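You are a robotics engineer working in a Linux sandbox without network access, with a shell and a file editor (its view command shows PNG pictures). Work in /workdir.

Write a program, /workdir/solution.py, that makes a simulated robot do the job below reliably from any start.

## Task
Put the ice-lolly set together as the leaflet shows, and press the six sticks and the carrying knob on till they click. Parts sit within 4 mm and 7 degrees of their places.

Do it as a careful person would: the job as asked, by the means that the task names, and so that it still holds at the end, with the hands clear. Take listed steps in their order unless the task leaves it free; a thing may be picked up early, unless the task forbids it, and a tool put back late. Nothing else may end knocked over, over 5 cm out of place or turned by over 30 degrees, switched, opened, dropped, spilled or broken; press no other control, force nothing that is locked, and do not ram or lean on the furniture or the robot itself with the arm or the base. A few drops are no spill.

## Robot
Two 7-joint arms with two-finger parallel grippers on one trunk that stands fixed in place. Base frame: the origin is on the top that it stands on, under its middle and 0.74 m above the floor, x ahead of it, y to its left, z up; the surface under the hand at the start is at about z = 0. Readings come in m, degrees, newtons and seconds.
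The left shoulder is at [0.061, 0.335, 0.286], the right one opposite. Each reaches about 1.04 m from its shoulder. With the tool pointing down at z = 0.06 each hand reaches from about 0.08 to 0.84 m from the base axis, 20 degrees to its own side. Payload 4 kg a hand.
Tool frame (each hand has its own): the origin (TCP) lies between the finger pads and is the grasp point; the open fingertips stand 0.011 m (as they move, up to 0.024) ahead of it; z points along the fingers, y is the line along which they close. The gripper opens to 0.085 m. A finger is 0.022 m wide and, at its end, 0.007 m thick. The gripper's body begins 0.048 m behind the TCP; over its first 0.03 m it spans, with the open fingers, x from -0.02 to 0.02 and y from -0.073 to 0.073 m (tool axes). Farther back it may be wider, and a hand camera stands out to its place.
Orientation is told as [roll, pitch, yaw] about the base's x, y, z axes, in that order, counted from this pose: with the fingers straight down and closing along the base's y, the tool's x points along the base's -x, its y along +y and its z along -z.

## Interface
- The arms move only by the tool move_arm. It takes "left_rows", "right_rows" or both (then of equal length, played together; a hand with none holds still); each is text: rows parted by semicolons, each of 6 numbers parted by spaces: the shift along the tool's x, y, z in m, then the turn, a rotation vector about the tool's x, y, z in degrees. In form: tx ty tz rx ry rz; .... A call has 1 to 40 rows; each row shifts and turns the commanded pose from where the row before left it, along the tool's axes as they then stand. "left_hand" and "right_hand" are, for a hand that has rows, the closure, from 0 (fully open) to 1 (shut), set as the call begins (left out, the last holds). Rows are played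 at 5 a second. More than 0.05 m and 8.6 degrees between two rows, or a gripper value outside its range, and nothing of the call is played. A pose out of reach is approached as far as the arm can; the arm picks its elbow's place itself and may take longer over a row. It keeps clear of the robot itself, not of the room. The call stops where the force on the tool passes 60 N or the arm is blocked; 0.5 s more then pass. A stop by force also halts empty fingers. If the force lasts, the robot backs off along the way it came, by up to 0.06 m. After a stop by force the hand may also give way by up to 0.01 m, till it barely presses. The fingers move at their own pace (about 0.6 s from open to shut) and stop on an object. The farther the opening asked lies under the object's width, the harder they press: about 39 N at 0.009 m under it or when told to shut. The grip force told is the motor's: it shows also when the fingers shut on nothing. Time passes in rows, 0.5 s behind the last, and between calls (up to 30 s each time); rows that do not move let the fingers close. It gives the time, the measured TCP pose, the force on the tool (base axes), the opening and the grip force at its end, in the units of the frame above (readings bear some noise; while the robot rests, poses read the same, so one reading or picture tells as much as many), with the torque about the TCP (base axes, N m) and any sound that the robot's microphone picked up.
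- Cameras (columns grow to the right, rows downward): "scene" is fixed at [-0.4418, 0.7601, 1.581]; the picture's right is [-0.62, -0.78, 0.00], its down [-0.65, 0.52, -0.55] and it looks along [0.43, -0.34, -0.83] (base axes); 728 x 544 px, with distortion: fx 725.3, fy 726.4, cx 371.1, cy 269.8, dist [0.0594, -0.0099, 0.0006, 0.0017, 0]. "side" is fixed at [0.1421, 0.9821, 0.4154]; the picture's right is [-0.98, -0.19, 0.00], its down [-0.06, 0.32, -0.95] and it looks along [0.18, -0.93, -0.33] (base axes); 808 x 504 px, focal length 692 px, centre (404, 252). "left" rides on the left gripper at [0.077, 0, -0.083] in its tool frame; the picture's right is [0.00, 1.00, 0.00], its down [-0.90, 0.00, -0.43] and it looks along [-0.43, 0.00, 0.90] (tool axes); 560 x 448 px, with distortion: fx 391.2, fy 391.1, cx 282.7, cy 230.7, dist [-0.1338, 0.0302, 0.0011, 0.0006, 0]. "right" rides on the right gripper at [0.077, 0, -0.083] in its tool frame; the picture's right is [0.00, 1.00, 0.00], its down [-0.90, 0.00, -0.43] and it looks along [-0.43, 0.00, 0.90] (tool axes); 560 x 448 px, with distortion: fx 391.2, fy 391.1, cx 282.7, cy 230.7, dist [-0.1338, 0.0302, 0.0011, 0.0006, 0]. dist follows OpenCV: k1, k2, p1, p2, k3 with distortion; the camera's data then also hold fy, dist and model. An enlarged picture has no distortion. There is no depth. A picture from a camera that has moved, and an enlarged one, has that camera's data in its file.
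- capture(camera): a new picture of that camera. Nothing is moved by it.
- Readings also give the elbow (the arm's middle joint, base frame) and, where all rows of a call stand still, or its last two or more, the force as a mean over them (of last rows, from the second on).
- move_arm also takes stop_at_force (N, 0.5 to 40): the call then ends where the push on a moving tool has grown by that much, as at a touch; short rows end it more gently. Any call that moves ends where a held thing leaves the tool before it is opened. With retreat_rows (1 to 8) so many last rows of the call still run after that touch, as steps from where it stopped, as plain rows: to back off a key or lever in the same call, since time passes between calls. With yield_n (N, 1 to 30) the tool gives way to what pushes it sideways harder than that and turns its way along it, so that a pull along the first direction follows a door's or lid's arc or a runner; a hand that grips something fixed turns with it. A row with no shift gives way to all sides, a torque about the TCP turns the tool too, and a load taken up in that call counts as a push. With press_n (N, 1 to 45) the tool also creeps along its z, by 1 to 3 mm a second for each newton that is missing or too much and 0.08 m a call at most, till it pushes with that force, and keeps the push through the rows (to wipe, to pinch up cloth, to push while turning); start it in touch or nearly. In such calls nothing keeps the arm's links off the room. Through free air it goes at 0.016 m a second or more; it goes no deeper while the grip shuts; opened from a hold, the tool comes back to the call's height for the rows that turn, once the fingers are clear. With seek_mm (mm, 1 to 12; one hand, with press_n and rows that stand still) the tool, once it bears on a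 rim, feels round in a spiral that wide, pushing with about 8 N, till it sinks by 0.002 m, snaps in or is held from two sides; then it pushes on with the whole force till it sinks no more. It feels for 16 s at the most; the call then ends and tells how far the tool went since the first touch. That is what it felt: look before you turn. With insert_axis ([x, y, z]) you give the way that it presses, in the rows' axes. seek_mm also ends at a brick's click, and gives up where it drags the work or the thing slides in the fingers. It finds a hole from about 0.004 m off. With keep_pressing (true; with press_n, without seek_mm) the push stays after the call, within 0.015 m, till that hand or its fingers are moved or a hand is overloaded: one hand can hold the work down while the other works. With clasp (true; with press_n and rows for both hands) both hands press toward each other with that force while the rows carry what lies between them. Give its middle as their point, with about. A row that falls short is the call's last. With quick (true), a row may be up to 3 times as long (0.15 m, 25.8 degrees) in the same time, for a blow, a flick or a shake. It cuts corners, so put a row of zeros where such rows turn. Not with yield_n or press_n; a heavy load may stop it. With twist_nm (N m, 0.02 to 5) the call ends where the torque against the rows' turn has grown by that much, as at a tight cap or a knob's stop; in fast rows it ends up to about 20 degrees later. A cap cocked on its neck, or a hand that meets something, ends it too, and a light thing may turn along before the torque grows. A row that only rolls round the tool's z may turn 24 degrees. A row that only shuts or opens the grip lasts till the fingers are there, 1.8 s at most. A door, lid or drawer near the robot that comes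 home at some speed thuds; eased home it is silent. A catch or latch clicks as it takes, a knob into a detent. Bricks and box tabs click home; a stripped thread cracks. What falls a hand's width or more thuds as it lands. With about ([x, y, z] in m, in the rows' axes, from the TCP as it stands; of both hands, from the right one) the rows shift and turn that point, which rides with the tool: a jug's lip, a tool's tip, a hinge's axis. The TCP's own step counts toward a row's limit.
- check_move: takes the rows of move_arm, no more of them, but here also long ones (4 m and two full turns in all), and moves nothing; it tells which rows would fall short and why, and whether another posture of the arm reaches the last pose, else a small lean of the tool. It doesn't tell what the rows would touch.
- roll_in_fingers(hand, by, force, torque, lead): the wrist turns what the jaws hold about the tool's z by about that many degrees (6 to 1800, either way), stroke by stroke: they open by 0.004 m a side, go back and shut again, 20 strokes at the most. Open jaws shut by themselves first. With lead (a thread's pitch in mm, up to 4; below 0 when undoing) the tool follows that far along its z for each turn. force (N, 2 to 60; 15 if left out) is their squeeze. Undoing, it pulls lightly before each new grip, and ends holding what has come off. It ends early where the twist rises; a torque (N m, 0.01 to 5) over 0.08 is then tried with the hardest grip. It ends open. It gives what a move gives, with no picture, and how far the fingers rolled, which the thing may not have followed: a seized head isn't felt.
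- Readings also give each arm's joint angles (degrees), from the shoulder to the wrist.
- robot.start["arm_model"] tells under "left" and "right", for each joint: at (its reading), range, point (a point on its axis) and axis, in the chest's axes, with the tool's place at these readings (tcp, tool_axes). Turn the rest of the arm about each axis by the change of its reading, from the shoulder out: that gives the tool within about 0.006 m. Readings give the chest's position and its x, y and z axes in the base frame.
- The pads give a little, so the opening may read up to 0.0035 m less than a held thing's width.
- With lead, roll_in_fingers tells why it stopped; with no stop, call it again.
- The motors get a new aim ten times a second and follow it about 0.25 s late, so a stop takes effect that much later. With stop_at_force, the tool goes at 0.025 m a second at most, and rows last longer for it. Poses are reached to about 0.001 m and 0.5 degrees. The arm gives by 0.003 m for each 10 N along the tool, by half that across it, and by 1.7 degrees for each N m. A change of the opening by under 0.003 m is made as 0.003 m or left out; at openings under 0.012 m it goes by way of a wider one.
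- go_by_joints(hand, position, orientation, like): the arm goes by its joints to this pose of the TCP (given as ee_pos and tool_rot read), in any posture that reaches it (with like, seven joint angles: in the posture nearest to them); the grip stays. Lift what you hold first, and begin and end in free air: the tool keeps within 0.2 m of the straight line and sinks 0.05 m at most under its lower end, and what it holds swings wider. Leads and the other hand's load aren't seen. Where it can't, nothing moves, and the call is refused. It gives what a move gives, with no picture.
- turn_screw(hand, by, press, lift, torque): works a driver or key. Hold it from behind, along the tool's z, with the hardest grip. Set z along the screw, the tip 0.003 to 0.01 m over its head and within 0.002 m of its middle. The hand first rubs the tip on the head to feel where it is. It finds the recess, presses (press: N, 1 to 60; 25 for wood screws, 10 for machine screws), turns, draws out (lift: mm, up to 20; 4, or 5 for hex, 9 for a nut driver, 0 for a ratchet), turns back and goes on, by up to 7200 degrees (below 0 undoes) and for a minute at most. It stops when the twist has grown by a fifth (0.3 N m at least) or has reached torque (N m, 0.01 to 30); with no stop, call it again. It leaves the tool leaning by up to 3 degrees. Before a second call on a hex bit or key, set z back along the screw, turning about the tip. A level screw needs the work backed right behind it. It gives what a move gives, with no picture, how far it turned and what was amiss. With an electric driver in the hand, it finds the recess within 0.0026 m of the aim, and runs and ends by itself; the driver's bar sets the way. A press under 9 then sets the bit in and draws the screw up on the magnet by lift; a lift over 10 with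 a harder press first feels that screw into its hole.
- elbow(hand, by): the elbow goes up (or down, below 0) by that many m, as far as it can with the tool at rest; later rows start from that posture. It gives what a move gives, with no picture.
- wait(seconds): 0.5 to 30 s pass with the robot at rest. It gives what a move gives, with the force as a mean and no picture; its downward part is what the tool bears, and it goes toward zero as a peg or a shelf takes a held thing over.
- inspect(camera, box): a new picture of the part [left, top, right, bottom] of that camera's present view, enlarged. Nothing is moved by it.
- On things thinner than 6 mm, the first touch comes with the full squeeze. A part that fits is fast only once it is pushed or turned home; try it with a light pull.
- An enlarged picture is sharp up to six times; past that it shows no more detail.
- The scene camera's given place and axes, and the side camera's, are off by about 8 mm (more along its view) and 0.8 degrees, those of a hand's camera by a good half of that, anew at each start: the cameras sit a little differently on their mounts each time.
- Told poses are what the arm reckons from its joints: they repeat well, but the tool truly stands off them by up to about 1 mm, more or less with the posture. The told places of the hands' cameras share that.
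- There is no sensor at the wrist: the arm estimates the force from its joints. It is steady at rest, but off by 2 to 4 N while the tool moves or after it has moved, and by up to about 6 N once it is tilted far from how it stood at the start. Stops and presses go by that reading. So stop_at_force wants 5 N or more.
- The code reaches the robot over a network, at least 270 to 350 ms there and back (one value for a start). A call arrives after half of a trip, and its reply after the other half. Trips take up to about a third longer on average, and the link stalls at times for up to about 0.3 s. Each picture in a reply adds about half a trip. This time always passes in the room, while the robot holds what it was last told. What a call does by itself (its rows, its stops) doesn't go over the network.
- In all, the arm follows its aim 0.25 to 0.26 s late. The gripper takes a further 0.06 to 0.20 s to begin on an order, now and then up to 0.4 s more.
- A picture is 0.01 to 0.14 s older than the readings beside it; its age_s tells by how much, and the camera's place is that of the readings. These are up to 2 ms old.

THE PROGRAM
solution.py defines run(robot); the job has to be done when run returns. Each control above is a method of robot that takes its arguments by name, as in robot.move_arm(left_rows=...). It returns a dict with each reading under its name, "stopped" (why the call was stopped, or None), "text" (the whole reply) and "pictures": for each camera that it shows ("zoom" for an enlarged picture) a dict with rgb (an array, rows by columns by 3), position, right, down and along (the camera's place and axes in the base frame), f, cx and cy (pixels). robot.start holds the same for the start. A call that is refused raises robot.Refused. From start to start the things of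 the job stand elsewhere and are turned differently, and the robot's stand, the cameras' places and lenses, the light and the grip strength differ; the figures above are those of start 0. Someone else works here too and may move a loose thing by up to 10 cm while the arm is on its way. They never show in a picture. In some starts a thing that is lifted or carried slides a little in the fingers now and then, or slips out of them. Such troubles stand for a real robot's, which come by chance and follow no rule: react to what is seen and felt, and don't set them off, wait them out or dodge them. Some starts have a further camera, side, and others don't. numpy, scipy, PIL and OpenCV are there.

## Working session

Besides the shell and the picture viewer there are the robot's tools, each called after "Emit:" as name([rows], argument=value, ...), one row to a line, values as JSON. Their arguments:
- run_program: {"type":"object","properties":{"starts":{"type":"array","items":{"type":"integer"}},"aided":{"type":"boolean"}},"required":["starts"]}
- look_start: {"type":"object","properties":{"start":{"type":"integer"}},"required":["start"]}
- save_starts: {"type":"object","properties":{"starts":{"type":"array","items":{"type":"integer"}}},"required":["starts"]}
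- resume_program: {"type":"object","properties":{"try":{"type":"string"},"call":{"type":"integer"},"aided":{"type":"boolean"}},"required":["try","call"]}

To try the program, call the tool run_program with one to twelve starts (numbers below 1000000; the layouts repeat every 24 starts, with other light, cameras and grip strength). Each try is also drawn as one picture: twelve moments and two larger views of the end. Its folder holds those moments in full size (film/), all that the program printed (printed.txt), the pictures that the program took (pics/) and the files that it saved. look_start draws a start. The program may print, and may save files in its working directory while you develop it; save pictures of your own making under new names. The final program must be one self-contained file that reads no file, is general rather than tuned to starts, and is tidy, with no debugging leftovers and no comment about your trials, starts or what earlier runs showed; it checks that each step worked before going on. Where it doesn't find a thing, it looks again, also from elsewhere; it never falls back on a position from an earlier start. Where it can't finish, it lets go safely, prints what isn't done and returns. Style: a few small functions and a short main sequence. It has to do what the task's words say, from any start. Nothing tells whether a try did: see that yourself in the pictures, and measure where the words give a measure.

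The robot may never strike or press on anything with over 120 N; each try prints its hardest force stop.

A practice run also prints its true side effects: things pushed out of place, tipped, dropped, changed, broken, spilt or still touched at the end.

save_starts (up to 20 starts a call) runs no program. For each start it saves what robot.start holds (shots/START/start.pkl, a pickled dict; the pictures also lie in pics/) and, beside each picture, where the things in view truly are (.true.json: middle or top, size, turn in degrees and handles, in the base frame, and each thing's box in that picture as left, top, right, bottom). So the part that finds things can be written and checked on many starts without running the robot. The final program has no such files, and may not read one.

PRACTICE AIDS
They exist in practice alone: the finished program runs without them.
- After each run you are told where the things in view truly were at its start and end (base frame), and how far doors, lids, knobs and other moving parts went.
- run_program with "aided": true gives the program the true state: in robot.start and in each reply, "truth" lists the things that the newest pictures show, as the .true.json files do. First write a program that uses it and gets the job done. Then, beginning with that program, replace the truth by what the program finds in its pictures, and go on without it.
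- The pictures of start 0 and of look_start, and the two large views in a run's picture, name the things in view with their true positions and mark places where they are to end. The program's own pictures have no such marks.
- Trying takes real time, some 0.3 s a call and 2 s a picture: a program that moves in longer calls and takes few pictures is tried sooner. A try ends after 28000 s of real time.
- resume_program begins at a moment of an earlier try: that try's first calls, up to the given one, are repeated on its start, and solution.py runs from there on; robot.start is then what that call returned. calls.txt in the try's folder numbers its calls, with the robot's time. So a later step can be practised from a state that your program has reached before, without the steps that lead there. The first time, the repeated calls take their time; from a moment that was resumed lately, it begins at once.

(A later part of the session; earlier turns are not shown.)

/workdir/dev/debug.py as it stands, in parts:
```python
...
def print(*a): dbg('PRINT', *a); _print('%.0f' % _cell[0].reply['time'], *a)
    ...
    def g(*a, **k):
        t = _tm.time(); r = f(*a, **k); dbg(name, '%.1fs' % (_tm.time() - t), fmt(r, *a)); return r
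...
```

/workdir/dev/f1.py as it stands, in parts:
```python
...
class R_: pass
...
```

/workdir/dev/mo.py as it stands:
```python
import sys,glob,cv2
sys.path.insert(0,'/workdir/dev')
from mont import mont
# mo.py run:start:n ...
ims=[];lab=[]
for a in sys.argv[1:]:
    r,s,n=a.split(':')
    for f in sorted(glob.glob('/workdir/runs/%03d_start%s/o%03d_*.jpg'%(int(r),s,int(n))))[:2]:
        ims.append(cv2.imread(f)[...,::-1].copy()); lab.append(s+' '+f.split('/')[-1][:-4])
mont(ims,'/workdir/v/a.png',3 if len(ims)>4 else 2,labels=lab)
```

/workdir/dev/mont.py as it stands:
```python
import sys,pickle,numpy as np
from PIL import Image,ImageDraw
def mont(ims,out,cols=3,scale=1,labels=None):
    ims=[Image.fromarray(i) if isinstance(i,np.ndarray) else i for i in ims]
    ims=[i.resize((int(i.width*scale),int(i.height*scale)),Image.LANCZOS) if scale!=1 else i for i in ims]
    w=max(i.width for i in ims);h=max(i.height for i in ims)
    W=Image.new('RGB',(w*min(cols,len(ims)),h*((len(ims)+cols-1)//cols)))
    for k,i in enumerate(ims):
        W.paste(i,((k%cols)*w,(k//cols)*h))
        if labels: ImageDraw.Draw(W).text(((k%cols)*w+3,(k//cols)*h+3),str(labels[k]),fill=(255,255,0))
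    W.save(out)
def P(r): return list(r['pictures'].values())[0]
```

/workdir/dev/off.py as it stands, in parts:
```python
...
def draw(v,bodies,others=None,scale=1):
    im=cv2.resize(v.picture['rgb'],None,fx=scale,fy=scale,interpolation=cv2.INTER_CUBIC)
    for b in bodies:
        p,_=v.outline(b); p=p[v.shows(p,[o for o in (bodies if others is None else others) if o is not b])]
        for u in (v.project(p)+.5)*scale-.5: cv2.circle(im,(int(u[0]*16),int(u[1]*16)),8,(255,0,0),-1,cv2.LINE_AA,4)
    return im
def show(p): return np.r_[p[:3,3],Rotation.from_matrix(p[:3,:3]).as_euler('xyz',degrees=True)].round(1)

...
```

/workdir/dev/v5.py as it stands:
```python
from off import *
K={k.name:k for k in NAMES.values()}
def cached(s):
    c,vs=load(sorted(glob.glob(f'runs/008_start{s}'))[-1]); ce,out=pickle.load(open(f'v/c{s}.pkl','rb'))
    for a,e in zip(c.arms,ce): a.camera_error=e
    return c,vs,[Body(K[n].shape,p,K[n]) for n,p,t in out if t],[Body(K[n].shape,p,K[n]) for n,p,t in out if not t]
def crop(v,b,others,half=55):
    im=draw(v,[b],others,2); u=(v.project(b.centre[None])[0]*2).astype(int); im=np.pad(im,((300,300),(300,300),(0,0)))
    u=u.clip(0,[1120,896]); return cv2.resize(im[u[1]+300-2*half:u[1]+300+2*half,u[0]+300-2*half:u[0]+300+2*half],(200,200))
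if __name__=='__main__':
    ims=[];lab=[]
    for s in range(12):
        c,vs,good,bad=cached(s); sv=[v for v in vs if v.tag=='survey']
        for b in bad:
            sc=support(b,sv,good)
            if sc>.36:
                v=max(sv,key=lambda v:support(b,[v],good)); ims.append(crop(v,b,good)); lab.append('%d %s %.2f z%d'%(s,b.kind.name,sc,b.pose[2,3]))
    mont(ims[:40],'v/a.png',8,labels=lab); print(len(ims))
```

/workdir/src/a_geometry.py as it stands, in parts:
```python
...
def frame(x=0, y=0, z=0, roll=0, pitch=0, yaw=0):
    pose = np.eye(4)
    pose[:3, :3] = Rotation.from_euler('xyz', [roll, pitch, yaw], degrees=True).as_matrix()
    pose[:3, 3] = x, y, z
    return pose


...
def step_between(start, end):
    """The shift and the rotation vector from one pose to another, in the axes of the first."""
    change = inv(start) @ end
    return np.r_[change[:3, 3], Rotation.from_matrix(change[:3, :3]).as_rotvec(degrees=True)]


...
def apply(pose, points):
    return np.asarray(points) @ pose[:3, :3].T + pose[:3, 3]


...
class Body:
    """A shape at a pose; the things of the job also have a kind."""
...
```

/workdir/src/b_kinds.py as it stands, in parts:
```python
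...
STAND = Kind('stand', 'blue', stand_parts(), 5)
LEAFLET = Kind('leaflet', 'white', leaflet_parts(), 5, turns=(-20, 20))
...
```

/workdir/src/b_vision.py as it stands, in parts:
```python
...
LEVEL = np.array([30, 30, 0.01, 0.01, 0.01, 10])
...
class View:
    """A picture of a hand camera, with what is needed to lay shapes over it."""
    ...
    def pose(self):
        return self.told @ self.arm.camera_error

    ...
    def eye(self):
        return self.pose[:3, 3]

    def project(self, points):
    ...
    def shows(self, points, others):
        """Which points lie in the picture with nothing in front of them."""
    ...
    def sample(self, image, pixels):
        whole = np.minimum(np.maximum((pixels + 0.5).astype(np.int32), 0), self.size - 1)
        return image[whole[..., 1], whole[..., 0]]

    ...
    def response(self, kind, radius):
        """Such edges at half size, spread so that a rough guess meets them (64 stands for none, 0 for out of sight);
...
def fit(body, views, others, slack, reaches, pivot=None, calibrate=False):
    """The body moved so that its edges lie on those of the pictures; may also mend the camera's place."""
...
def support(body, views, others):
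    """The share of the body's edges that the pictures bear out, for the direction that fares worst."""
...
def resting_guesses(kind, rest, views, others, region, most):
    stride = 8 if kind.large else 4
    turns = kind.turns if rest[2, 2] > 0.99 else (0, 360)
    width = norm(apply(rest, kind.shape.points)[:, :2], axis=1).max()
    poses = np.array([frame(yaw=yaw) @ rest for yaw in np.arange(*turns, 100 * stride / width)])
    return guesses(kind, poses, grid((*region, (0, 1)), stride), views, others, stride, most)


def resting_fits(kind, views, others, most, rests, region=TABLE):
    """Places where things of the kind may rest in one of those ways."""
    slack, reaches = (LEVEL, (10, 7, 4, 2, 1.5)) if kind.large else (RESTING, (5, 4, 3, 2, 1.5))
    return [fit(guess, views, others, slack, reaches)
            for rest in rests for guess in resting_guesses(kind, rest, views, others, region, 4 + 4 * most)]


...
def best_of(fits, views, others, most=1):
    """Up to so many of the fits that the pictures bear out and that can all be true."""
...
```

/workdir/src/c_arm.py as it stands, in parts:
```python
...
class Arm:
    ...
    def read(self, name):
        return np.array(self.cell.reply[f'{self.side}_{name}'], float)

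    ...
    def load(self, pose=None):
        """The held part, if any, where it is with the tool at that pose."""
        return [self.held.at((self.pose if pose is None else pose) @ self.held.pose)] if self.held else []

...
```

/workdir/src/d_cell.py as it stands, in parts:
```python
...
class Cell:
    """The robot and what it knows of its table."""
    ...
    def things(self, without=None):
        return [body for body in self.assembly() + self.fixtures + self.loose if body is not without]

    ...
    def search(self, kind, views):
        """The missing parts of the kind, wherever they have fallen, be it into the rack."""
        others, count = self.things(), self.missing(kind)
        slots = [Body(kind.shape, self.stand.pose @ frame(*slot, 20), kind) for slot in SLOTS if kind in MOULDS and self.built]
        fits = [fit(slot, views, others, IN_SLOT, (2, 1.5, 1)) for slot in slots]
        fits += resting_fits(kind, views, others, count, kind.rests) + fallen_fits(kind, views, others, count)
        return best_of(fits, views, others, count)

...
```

```bash
cd /workdir; dev/L 17 67 770 960 150 | grep -v go_by | grep "refit\|check\|force\|ess_n\|target"; python3 dev/mo.py 17:67:379 17:67:384 17:67:390
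```

```text
390   770 refit white stick v390 sup 0.30 d 4.0 0.9 -0.2 -0.1 -16.9 -1.1 at 244.4 74.2 171.9 0.0 -16.7 88.9
399   790 refit white stick v390 sup 0.28 d 0.3 0.2 -0.1 -0.2 0.1 -0.8 at 245.2 70.6 172.1 -0.3 0.3 89.2
399   790 check_hold 22.8s -0.7 -0.3 34.2 0.4 -0.3 1.0
399   790 refit rack v390 sup 0.30 d -0.3 -0.2 0.0 0.0 -0.0 -0.0 at 284.7 70.7 84.6 0.0 0.0 -89.9
399   790 target 0.2s 0.3 0.3 -0.0 -0.0 0.0 0.2
401   795  .  L 2 force=9 245.6 69.8 142.9 w9.9 F 0.6 1.9 6.0 
402   798  .  L 12 ess_n=32 245.5 69.4 140.9 w9.9 F -3.7 3.7 31.0 heard: snap
406   803 refit rack v406 sup 0.40 d 0.0 -0.5 0.0 0.0 0.0 -0.0 at 284.1 70.7 84.6 0.0 0.0 -90.0
406   803 refit white stick v406 sup 0.42 d 0.7 -0.1 0.0 0.0 0.6 0.9 at 244.0 70.0 106.6 0.1 0.6 -89.1
413   817 refit white stick v413 sup 0.53 d -0.1 -0.5 0.1 -0.2 0.3 -0.1 at 325.5 -200.5 61.7 -0.2 0.1 90.1
415   821  .  R 1 force=9 325.5 -200.1 94.0 w24.5 F 0.7 0.2 0.2 
421   831 refit white stick v421 sup 0.38 d -0.1 -0.7 0.6 -0.3 0.4 -1.0 at 245.2 136.6 173.2 -0.6 0.2 89.2
421   831 check_hold 0.2s -0.4 0.4 31.8 -0.2 0.3 -179.1
421   831 refit rack v421 sup 0.60 d 1.1 2.3 -0.0 -0.0 -0.0 -0.1 at 286.4 69.6 84.6 0.0 0.0 -90.1
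421   831 target 0.2s 0.3 0.7 0.0 -0.0 0.0 0.0
423   837  .  R 2 force=9 246.5 136.7 141.5 w9.9 F 0.8 3.3 5.3 
424   840  .  R 12 ess_n=32 246.4 137.4 138.3 w9.9 F -3.0 -3.4 31.8 heard: snap
428   844 refit rack v428 sup 0.68 d -0.5 0.1 -0.1 -0.0 -0.0 0.0 at 286.5 70.0 84.5 0.0 0.0 -90.0
428   844 refit white stick v428 sup 0.44 d -0.6 0.8 -0.5 0.3 -0.2 1.2 at 247.3 136.6 106.0 0.3 -0.2 -88.8
431   849 refit white stick v431 sup 0.60 d 1.7 0.9 0.7 0.0 0.2 -0.1 at 156.9 72.2 12.0 103.7 0.7 0.4
433   853  .  R 1 force=9 156.6 103.7 37.5 w23.5 F 0.3 1.7 0.5 
443   871 refit white stick v442 sup 0.46 d -0.1 1.2 -1.0 -0.4 0.2 -0.0 at 249.9 -12.0 224.8 25.7 -36.6 -151.4
443   871 check_hold 0.3s -31.7 0.4 23.2 -101.6 -0.0 -90.4
445   876  .  L 1 force=9 259.3 10.3 248.6 w23.5 F 0.5 0.8 2.2 
455   896 refit white stick v455 sup 0.32 d -0.1 1.0 -1.2 -0.0 0.1 -1.0 at 245.2 3.6 171.2 -0.0 0.2 88.9
455   896 check_hold 0.2s -0.6 1.3 34.2 0.0 -0.0 0.7
455   896 refit rack v455 sup 0.55 d -0.7 -2.1 0.0 0.0 -0.0 0.1 at 284.3 70.7 84.5 0.0 0.0 -89.9
455   896 target 0.2s 0.2 0.3 -0.0 -0.0 0.0 0.1
457   901  .  L 2 force=9 246.5 2.9 143.1 w9.9 F 0.3 -0.5 3.8 
458   904  .  L 12 ess_n=32 246.5 2.6 140.8 w9.9 F -3.4 5.2 31.6 heard: snap
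462   909 refit rack v462 sup 0.62 d 0.0 0.4 0.1 0.0 0.0 0.1 at 284.8 70.7 84.6 0.0 0.0 -89.8
462   909 refit white stick v462 sup 0.44 d 1.0 0.7 0.1 0.2 0.4 0.4 at 245.6 3.5 106.7 0.2 0.4 -89.4
468   923 refit knob v468 sup 0.53 d -0.1 -0.6 -0.3 -0.9 0.1 -0.0 at 261.1 -125.8 29.7 -0.5 0.2 1.3
470   927  .  R 1 force=9 264.1 -125.6 99.5 w42.5 F -0.4 1.3 0.1 
476   936 refit knob v476 sup 0.48 d -0.0 -0.8 -0.2 0.0 -0.2 -0.0 at 284.6 70.0 138.2 0.4 -0.1 0.1
476   936 check_hold 0.2s 9.6 0.0 69.7 -0.2 -10.4 -180.0
476   936 refit rack v476 sup 0.64 d 0.9 1.4 -0.2 -0.0 -0.0 -0.2 at 286.2 69.8 84.4 0.0 0.0 -90.0
476   936 target 0.2s -0.0 0.0 -0.0 -0.0 0.0 0.0
478   939  .  R 1 force=9 289.3 70.3 182.2 w27.9 F 0.3 1.7 -0.2 
479   943  .  R 12 ess_n=32 289.6 70.6 180.8 w27.9 F -2.4 -4.5 32.3 heard: snap
483   948 refit rack v483 sup 0.58 d -0.1 0.3 -0.1 -0.0 0.0 -0.0 at 286.5 69.9 84.3 0.0 0.0 -90.0
483   948 refit knob v483 sup 0.52 d -0.8 -0.4 -0.0 -0.4 0.5 -0.0 at 286.1 70.7 110.3 -0.4 0.5 -90.0
```

View /workdir/v/a.png

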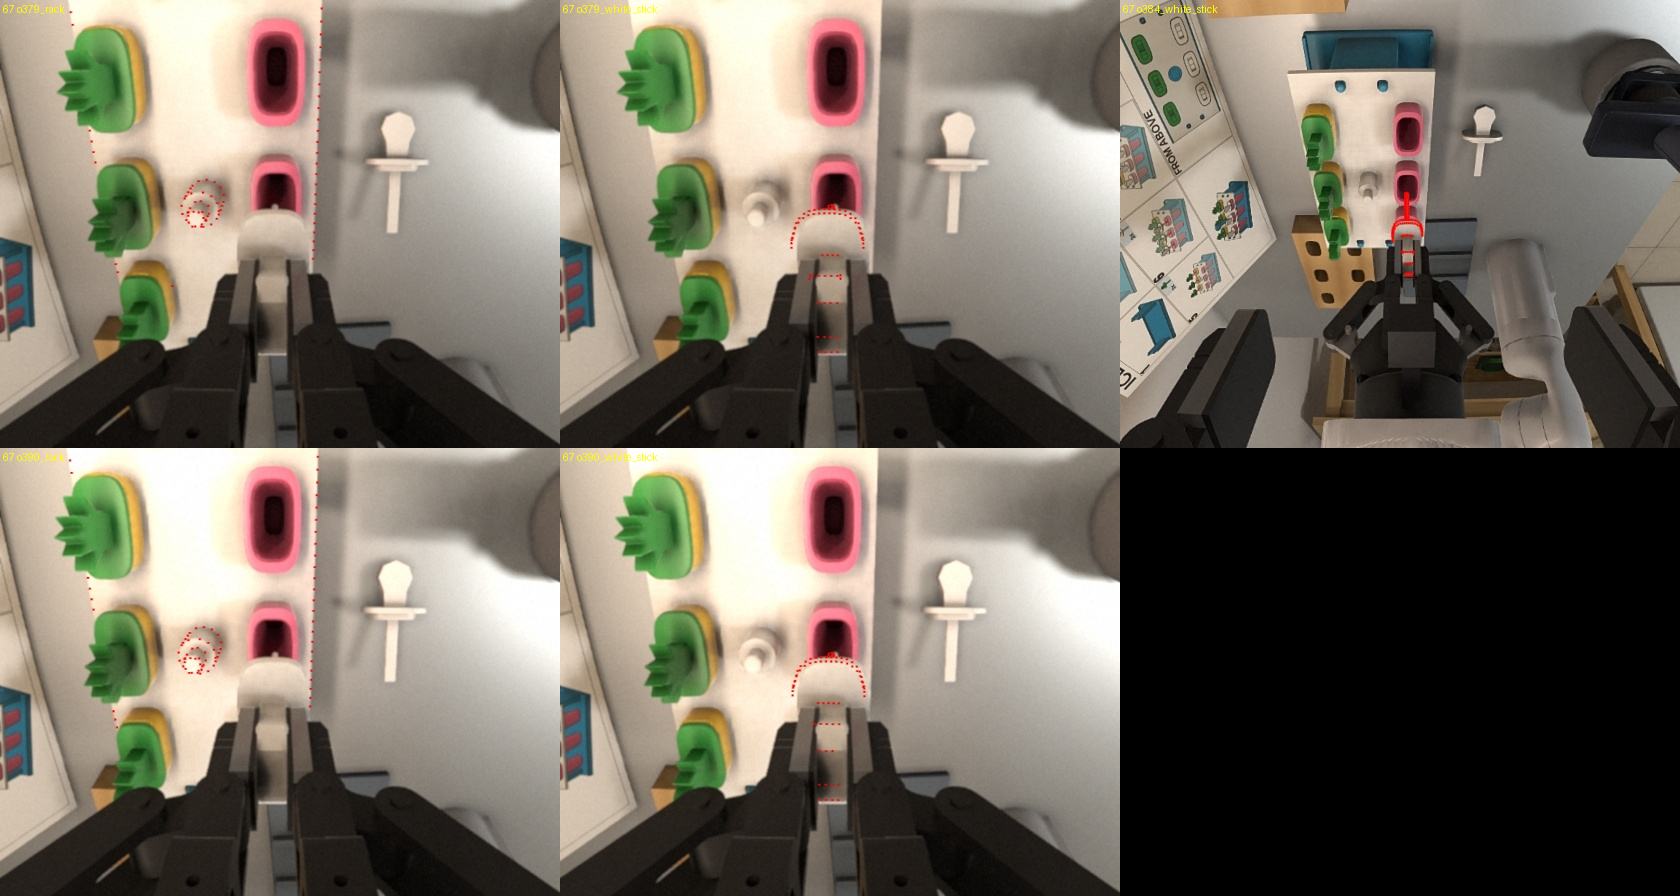

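```bash
cd /workdir; cat > dev/q4.py <<'E'
import glob,re,collections,numpy as np,sys
S=collections.defaultdict(list)
for d in sorted(glob.glob('/workdir/runs/0%s_*'%sys.argv[1])):
    L=[l for l in open(d+'/log.txt').read().splitlines()]; state='';
    for i,l in enumerate(L):
        if 'plan_picking' in l: state='pick'
        elif 'heard: snap' in l: state='confirm'
        elif 'plan_handover' in l: state='handover'
        elif 'PRINT' in l: state='other'
        m=re.search(r'(\d+) +(\d+) refit (.*?) v(\d+) sup (\S+) (NONE|d).* at (.*)',l)
        if m:
            z=float(m[7].split()[2]); k=m[3]; two=int(m[1])-int(m[4])
            if two>12: continue
            if k=='rack' and z>80 and z<90: cat='assembly'
            elif state=='pick': cat='pick'; state='held'
            elif state=='handover' and z>180: cat='handover'
            elif ('stick' in k and 100<z<112) or ('mould' in k and 15<z<25) or (k=='knob' and 105<z<115): cat='confirm'
            elif z>100: cat='hover%d'%(1+(two>0))
            else: cat='other'
            S[k,cat].append((float(m[5]),d[-11:].replace('_start',':'),m[4]))
for k in sorted(S):
    v=sorted(S[k]); print(k,len(v),'med %.2f'%v[len(v)//2][0],' '.join('%.2f(%s:%s)'%x for x in v[:4]))
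E
python3 dev/q4.py '1[5-8]'
```

```text
('green stick', 'confirm') 63 med 0.44 0.35(016:46:473) 0.37(017:49:306) 0.39(018:57:498) 0.40(015:38:386)
('green stick', 'handover') 66 med 0.56 0.08(017:70:394) 0.08(017:70:403) 0.10(017:70:385) 0.40(016:47:407)
('green stick', 'hover1') 87 med 0.40 0.31(018:57:642) 0.32(015:40:463) 0.34(015:38:435) 0.35(015:40:421)
('green stick', 'hover2') 19 med 0.40 0.34(016:44:421) 0.35(016:44:509) 0.36(016:42:308) 0.38(018:52:251)
('green stick', 'pick') 85 med 0.56 0.19(017:70:423) 0.26(018:51:233) 0.42(015:40:438) 0.43(016:42:385)
('knob', 'confirm') 20 med 0.52 0.47(015:39:640) 0.47(015:40:848) 0.48(015:37:620) 0.48(018:58:663)
('knob', 'hover1') 25 med 0.48 0.34(018:59:830) 0.38(018:58:656) 0.40(015:37:613) 0.41(015:36:702)
('knob', 'hover2') 6 med 0.53 0.40(016:44:656) 0.53(016:44:703) 0.53(016:45:667) 0.53(016:45:678)
('knob', 'pick') 20 med 0.53 0.50(015:36:694) 0.51(015:40:833) 0.52(015:39:625) 0.52(015:41:582)
('pink mould', 'confirm') 63 med 0.58 0.51(017:67:211) 0.52(015:41:192) 0.53(016:42:271) 0.53(017:67:231)
('pink mould', 'hover1') 81 med 0.63 0.55(015:39:251) 0.55(016:42:216) 0.55(016:44:383) 0.56(015:38:217)
('pink mould', 'hover2') 8 med 0.54 0.29(018:58:255) 0.47(016:45:253) 0.52(018:59:221) 0.53(018:51:183)
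('pink mould', 'other') 3 med 0.55 0.52(018:59:278) 0.55(018:58:255) 0.63(018:59:278)
('pink mould', 'pick') 69 med 0.59 0.47(015:40:332) 0.48(018:57:284) 0.49(015:41:176) 0.50(016:47:354)
('rack', 'assembly') 665 med 0.57 0.12(016:45:633) 0.19(016:44:667) 0.28(015:36:327) 0.30(015:40:518)
('rack', 'hover1') 25 med 0.68 0.54(015:40:90) 0.54(017:67:92) 0.64(018:57:92) 0.65(017:70:150)
('rack', 'hover2') 7 med 0.71 0.64(017:70:150) 0.70(016:45:131) 0.71(016:42:108) 0.71(016:44:171)
('rack', 'pick') 26 med 0.77 0.65(018:59:73) 0.68(015:38:110) 0.68(016:43:70) 0.69(015:40:72)
('stand', 'other') 22 med 0.41 0.26(017:70:145) 0.29(015:36:98) 0.29(017:67:87) 0.35(015:41:82)
('white stick', 'confirm') 62 med 0.42 0.34(015:41:490) 0.37(016:46:556) 0.38(015:36:620) 0.38(015:38:596)
('white stick', 'handover') 41 med 0.50 0.40(015:41:342) 0.40(016:47:527) 0.41(015:38:554) 0.42(016:42:676)
('white stick', 'hover1') 92 med 0.38 0.01(017:67:379) 0.29(018:53:617) 0.30(016:46:538) 0.30(017:67:390)
('white stick', 'hover2') 28 med 0.41 0.28(017:67:379) 0.28(017:67:390) 0.32(018:51:670) 0.35(018:51:659)
('white stick', 'pick') 92 med 0.58 0.04(015:40:624) 0.07(017:66:392) 0.08(015:37:70) 0.09(015:38:618)
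('yellow mould', 'confirm') 65 med 0.61 0.52(018:57:241) 0.53(017:70:229) 0.54(015:41:112) 0.54(015:41:130)
('yellow mould', 'handover') 5 med 0.50 0.47(018:59:135) 0.49(018:59:177) 0.50(016:43:257) 0.56(015:39:218)
('yellow mould', 'hover1') 81 med 0.53 0.44(018:59:111) 0.47(017:67:166) 0.48(017:66:157) 0.49(015:36:159)
('yellow mould', 'hover2') 13 med 0.51 0.38(016:43:222) 0.43(017:70:214) 0.46(016:46:209) 0.47(018:57:192)
('yellow mould', 'other') 1 med 0.50 0.50(018:58:125)
('yellow mould', 'pick') 72 med 0.56 0.37(015:41:115) 0.41(015:41:134) 0.42(016:46:158) 0.47(015:37:163)
```

```bash
cd /workdir; python3 dev/mo.py 17:70:145 15:36:98 17:67:87 15:41:82; grep -h "refit stand" runs/01[1-8]*/log.txt | awk '$1-substr($5,2)<3{print $7}' | sort | tr '\n' ' '
```

```text
0.26 0.29 0.29 0.35 0.35 0.35 0.35 0.36 0.36 0.36 0.36 0.36 0.36 0.36 0.37 0.38 0.38 0.38 0.39 0.40 0.40 0.40 0.41 0.41 0.41 0.42 0.42 0.43 0.43 0.43 0.44 0.44 0.44 0.44 0.44 0.44 0.45 0.46 0.46 0.47 0.48 0.48 0.48 0.50 0.56 
```

View /workdir/v/a.png

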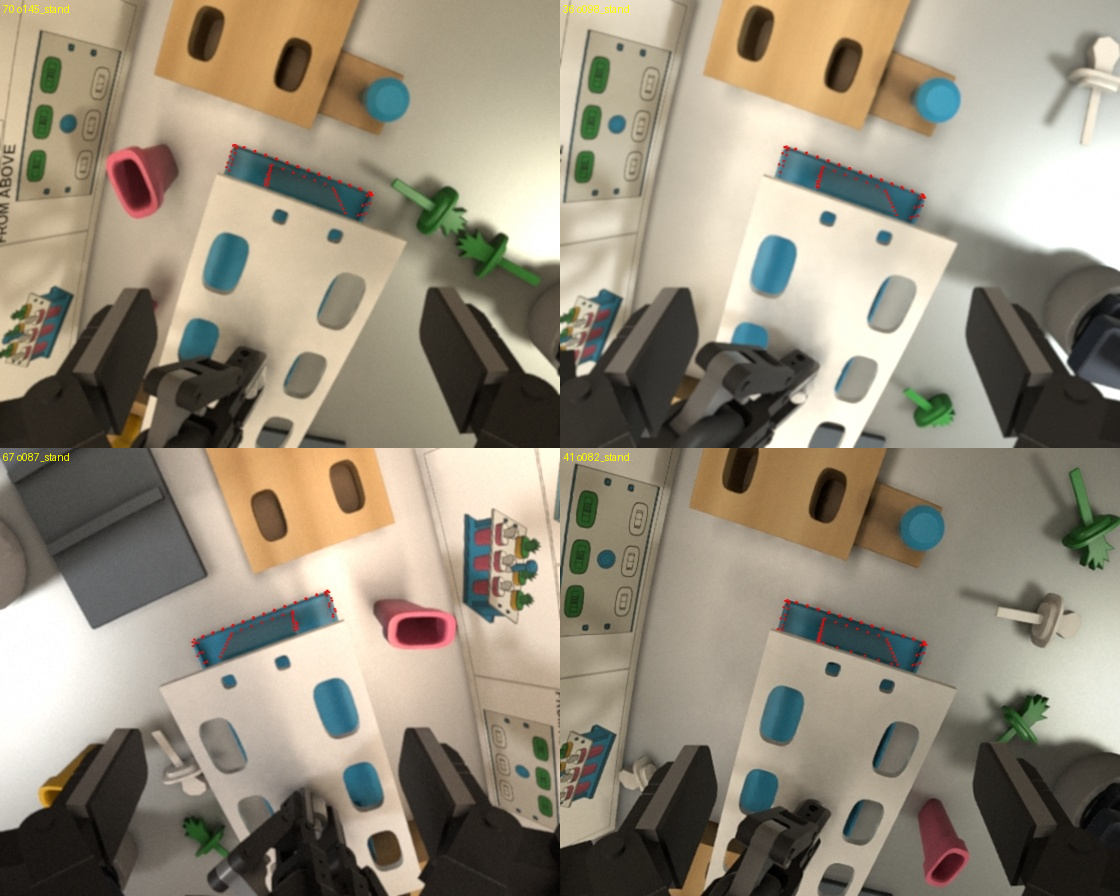

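```bash
cd /workdir; export OMP_NUM_THREADS=1 OPENBLAS_NUM_THREADS=1; for k in leaflet "stick block" "mould block" rack knob "yellow mould" "pink mould" "green stick" "white stick"; do echo -n "$k: "; for r in runs/01[4-8]*; do grep -m1 "best $k" $r/log.txt | grep -o "'0\.[0-9][0-9] " | tr -d "' " | sort | head -1; done | sort | head -8 | tr '\n' ' '; echo; done; grep -l "leaflet was not" runs/01*/log.txt; cat > dev/q5.py <<'E'
from f1 import *
import re
for d in sorted(glob.glob('runs/01[4-8]_*')):
    run,s=int(d[5:8]),int(d.split('start')[1]); ns=sorted(int(g.split('/v')[-1][:-4]) for g in glob.glob(d+'/v*.pkl'))
    E=[pickle.load(open(d+'/v%03d.pkl'%n,'rb')) for n in ns[:17]]; R_.start=E[0]['reply']; c=Cell(R_)
    for a,e in zip(c.arms,E[16]['cam']): a.camera_error=e
    if not E[16]['things']: continue
    st=Body(STAND.shape,E[16]['things'][0][1],STAND); out=[]
    for e in E[4:8]+E[12:16]:
        c.reply=e['reply']; out.append(support(st,[View(e['pic'],c.arms[e['side']=='left'])],[]))
    print(run,s,'%.2f'%min(out),end='; ',flush=True)
E
python3 dev/q5.py
```

```text
leaflet: 0.39 0.39 0.39 0.41 0.42 0.48 0.48 0.49 
stick block: 0.40 0.41 0.42 0.44 0.44 0.44 0.44 0.44 
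mould block: 0.53 0.58 0.59 0.60 0.61 0.61 0.64 0.64 
rack: 0.48 0.50 0.53 0.53 0.54 0.54 0.55 0.56 
knob: 0.46 0.53 0.54 0.54 0.56 0.57 0.57 0.57 
yellow mould: 0.29 0.38 0.42 0.42 0.44 0.44 0.45 0.47 
pink mould: 0.47 0.50 0.50 0.53 0.54 0.54 0.55 0.55 
green stick: 0.26 0.32 0.34 0.38 0.39 0.39 0.40 0.41 
white stick: 0.31 0.32 0.35 0.40 0.43 0.45 0.46 0.46 
runs/014_start30/log.txt
14 24 0.28; 14 25 0.27; 14 26 0.20; 14 27 0.23; 14 28 0.13; 14 29 0.22; 14 30 0.35; 14 31 0.15; 14 32 0.13; 14 33 0.12; 14 34 0.35; 14 35 0.15; 15 36 0.35; 15 37 0.35; 15 38 0.28; 15 39 0.35; 15 40 0.08; 15 41 0.31; 16 42 0.40; 16 43 0.25; 16 44 0.20; 16 45 0.27; 16 46 0.19; 16 47 0.30; 17 49 0.11; 17 66 0.24; 17 67 0.30; 17 70 0.28; 18 51 0.11; 18 52 0.34; 18 53 0.31; 18 57 0.36; 18 58 0.35; 18 59 0.29; 
```

```bash
cd /workdir; export OMP_NUM_THREADS=1 OPENBLAS_NUM_THREADS=1; grep "PRINT\|best leaf" runs/014_start30/log.txt | head -5 | cut -c1-150; python3 - <<'E'
s=open('dev/q5.py').read()
s=s.replace("""    for e in E[4:8]+E[12:16]:
        c.reply=e['reply']; out.append(support(st,[View(e['pic'],c.arms[e['side']=='left'])],[]))
    print(run,s,'%.2f'%min(out),end='; ',flush=True)""","""    P=[]
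    for g in E[4:8],E[12:16]:
        vs=[]
        for e in g: c.reply=e['reply']; vs.append(View(e['pic'],c.arms[e['side']=='left']))
        f=fit(st,vs,[],LEVEL,(5,3,2,1.5,1)); out+=[support(f,[v],[]) for v in vs]; P.append(f.pose)
    print(run,s,'%.2f'%min(out),step_between(*P)[:2].round(1),end='; ',flush=True)""")
open('dev/q5.py','w').write(s)
E
python3 dev/q5.py
```

```text
 66   131 best leaflet v7 []
 66   131 PRINT the leaflet was not found
134   246 best leaflet v74 ['0.45 504.8 65.9 0.0 -0.0 0.0 -0.7']
281   560 PRINT injected drop
318   650 PRINT the pink mould is not where it was
14 24 0.37 [-0.7 -0.6]; 14 25 0.33 [0.6 0.1]; 14 26 0.35 [-0.5  2. ]; 14 27 0.31 [ 0.6 -0.5]; 14 28 0.31 [ 1.3 -1.9]; 14 29 0.41 [-1.3  0.5]; 14 30 0.37 [ 0.4 -0.1]; 14 31 0.36 [-0.7 -1.7]; 14 32 0.36 [-1.8  0.1]; 14 33 0.41 [-1.9 -0.2]; 14 34 0.36 [-0.3  0.2]; 14 35 0.35 [-1.7 -3. ]; 15 36 0.39 [0.1 0.3]; 15 37 0.36 [-0.5 -1. ]; 15 38 0.31 [ 0.4 -0.5]; 15 39 0.37 [ 0.7 -0.2]; 15 40 0.37 [-2.4 -0.3]; 15 41 0.36 [0.3 0.9]; 16 42 0.40 [ 0.2 -0.1]; 16 43 0.34 [0.4 0.6]; 16 44 0.33 [-1.   0.5]; 16 45 0.33 [ 0.1 -1.2]; 16 46 0.34 [ 0.8 -0.2]; 16 47 0.35 [ 0.2 -1.1]; 17 49 0.33 [ 1.2 -1.1]; 17 66 0.38 [-1.3 -0.5]; 17 67 0.35 [-0.6 -1.2]; 17 70 0.38 [-0.6  1.1]; 18 51 0.35 [-2.4 -0.9]; 18 52 0.39 [-0.5 -1.1]; 18 53 0.33 [ 0.2 -0.7]; 18 57 0.40 [ 0.2 -0.6]; 18 58 0.39 [-0.4  0.9]; 18 59 0.36 [ 0.8 -1.1]; 
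```

```bash
cd /workdir; export OMP_NUM_THREADS=1 OPENBLAS_NUM_THREADS=1; cat > dev/q6.py <<'E'
from f1 import *
def first(d):
    ns=sorted(int(g.split('/v')[-1][:-4]) for g in glob.glob(d+'/v*.pkl'))
    E=[pickle.load(open(d+'/v%03d.pkl'%n,'rb')) for n in ns[:17]]; R_.start=E[0]['reply']; c=Cell(R_)
    for a,e in zip(c.arms,E[16]['cam']): a.camera_error=e
    c.stand=Body(STAND.shape,E[16]['things'][0][1],STAND); vs=[]
    for e in E[:4]+E[8:12]: c.reply=e['reply']; vs.append(View(e['pic'],c.arms[e['side']=='left']))
    return c,vs
if __name__=='__main__':
  for d in sorted(glob.glob('runs/01[4-8]_*')):
    c,vs=first(d); x,y=c.stand.pose[:2,3]; o=c.things()
    fits=resting_fits(LEAFLET,vs,o,1,LEAFLET.rests,((x+90,x+240),(y-120,y+120)))
    print(d[5:],' '.join('%.2f'%support(f,vs,o) for f in fits),(best_of(fits,vs,o) or [c.stand])[0].pose[:2,3]-(x,y),flush=True)
E
python3 dev/q6.py
```

```text
014_start24 0.48 0.17 0.23 0.22 0.15 0.19 0.17 0.17 [170.91  -2.53]
014_start25 0.52 0.31 0.21 0.22 0.20 0.22 0.31 0.13 [167.47   1.6 ]
014_start26 0.52 0.17 0.21 0.19 0.08 0.14 0.22 0.07 [159.43  -4.37]
014_start27 0.54 0.20 0.37 0.19 0.19 0.16 0.10 0.11 [177.2   11.92]
014_start28 0.51 0.37 0.23 0.25 0.17 0.24 0.09 0.14 [174.76 -13.7 ]
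014_start29 0.54 0.23 0.22 0.24 0.13 0.16 0.16 0.19 [177.49 -18.66]
014_start30 0.20 0.19 0.17 0.18 0.18 0.18 0.18 0.19 [0. 0.]
014_start31 0.56 0.24 0.20 0.16 0.16 0.09 0.20 0.10 [154.3    9.19]
014_start32 0.41 0.20 0.15 0.21 0.15 0.12 0.14 0.17 [162.56  12.72]
014_start33 0.39 0.26 0.19 0.17 0.24 0.25 0.21 0.05 [137.83  -4.51]
014_start34 0.58 0.34 0.14 0.20 0.23 0.12 0.17 0.18 [162.06 -43.01]
014_start35 0.60 0.25 0.16 0.23 0.30 0.32 0.16 0.10 [170.47  -3.75]
015_start36 0.54 0.19 0.23 0.19 0.21 0.26 0.18 0.08 [167.32  -1.08]
015_start37 0.55 0.21 0.21 0.23 0.37 0.30 0.25 0.16 [168.13  -1.75]
015_start38 0.54 0.20 0.34 0.32 0.27 0.14 0.30 0.07 [167.74   1.15]
015_start39 0.51 0.18 0.07 0.21 0.18 0.19 0.10 0.13 [182.49  -7.56]
015_start40 0.51 0.28 0.25 0.20 0.20 0.07 0.16 0.08 [160.06 -26.9 ]
015_start41 0.56 0.07 0.20 0.45 0.21 0.19 0.10 0.08 [186.57  -9.51]
016_start42 0.64 0.24 0.25 0.17 0.17 0.06 0.44 0.19 [162.08  25.89]
016_start43 0.57 0.19 0.19 0.36 0.35 0.25 0.18 0.10 [167.21  -0.72]
016_start44 0.53 0.25 0.21 0.21 0.14 0.20 0.10 0.16 [169.97  -2.74]
016_start45 0.48 0.20 0.19 0.20 0.13 0.13 0.05 0.17 [177.13  -5.91]
016_start46 0.69 0.26 0.23 0.17 0.34 0.17 0.13 0.20 [168.08   0.42]
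016_start47 0.65 0.21 0.23 0.31 0.15 0.17 0.07 0.17 [160.73  24.88]
017_start49 0.49 0.23 0.29 0.33 0.14 0.34 0.31 0.22 [168.03   1.41]
017_start66 0.65 0.20 0.25 0.07 0.16 0.05 0.12 0.11 [162.1   24.13]
017_start67 0.59 0.21 0.16 0.26 0.33 0.19 0.26 0.13 [171.62  -3.51]
017_start70 0.54 0.19 0.18 0.22 0.20 0.18 0.12 0.18 [167.64  -1.15]
018_start51 0.39 0.23 0.19 0.17 0.14 0.18 0.14 0.22 [176.84  10.25]
018_start52 0.42 0.28 0.16 0.23 0.15 0.22 0.15 0.21 [176.44 -22.12]
018_start53 0.39 0.22 0.20 0.13 0.22 0.22 0.14 0.16 [178.   -10.54]
018_start57 0.63 0.26 0.22 0.19 0.18 0.26 0.20 0.10 [138.28  -0.68]
018_start58 0.59 0.36 0.17 0.19 0.17 0.12 0.17 0.15 [161.6  -42.99]
018_start59 0.62 0.20 0.31 0.26 0.29 0.11 0.23 0.09 [168.23   1.34]
```

```bash
cd /workdir/dev; export OMP_NUM_THREADS=1 OPENBLAS_NUM_THREADS=1; python3 - <<'E'
from q6 import *
c,vs=first('runs/014_start30'); b=Body(LEAFLET.shape,frame(504.8,65.9,0,yaw=-.7),LEAFLET); o=c.things()
print(support(b,vs,o),support(fit(b,vs,o,LEVEL,(10,7,4,2,1.5)),vs,o))
m=apply(b.pose,[LEAFLET.mark])
for v in vs: print(v.shows(m,o),v.sample(v.response(LEAFLET,4)[1],v.project(m)),v.project(m).round(),'%.2f'%support(b,[v],o))
x,y=c.stand.pose[:2,3]
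for g in resting_guesses(LEAFLET,np.eye(4),vs,o,((x+90,x+240),(y-120,y+120)),8): print(show(g.pose))
mont([draw(v,[b],o,1) for v in (vs[0],vs[3],vs[4],vs[7])],'v/a.png',2)
E
```

```text
0.44735945710356034 0.46271685489694847
[False] [ True] [[-76. 213.]] 0.13
[False] [ True] [[-240.  -73.]] 0.00
[False] [False] [[ 304. -196.]] 0.00
[ True] [ True] [[142. 184.]] 0.03
[False] [ True] [[621. 204.]] 0.49
[False] [ True] [[787.  21.]] 0.00
[False] [False] [[ 217. -206.]] 0.00
[ True] [ True] [[387. 182.]] 0.44
[505.   69.7   0.    0.    0.   -1.5]
[561.  109.7   0.    0.    0.   -4.6]
[505.  117.7   0.    0.    0.    1.6]
[505.  -42.3   0.    0.    0.    1.6]
[529.   45.7   0.    0.    0.   10.9]
[553.  -34.3   0.    0.    0.   -4.6]
[569.   69.7   0.    0.    0.  -10.7]
[537.  117.7   0.    0.    0.  -10.7]
```

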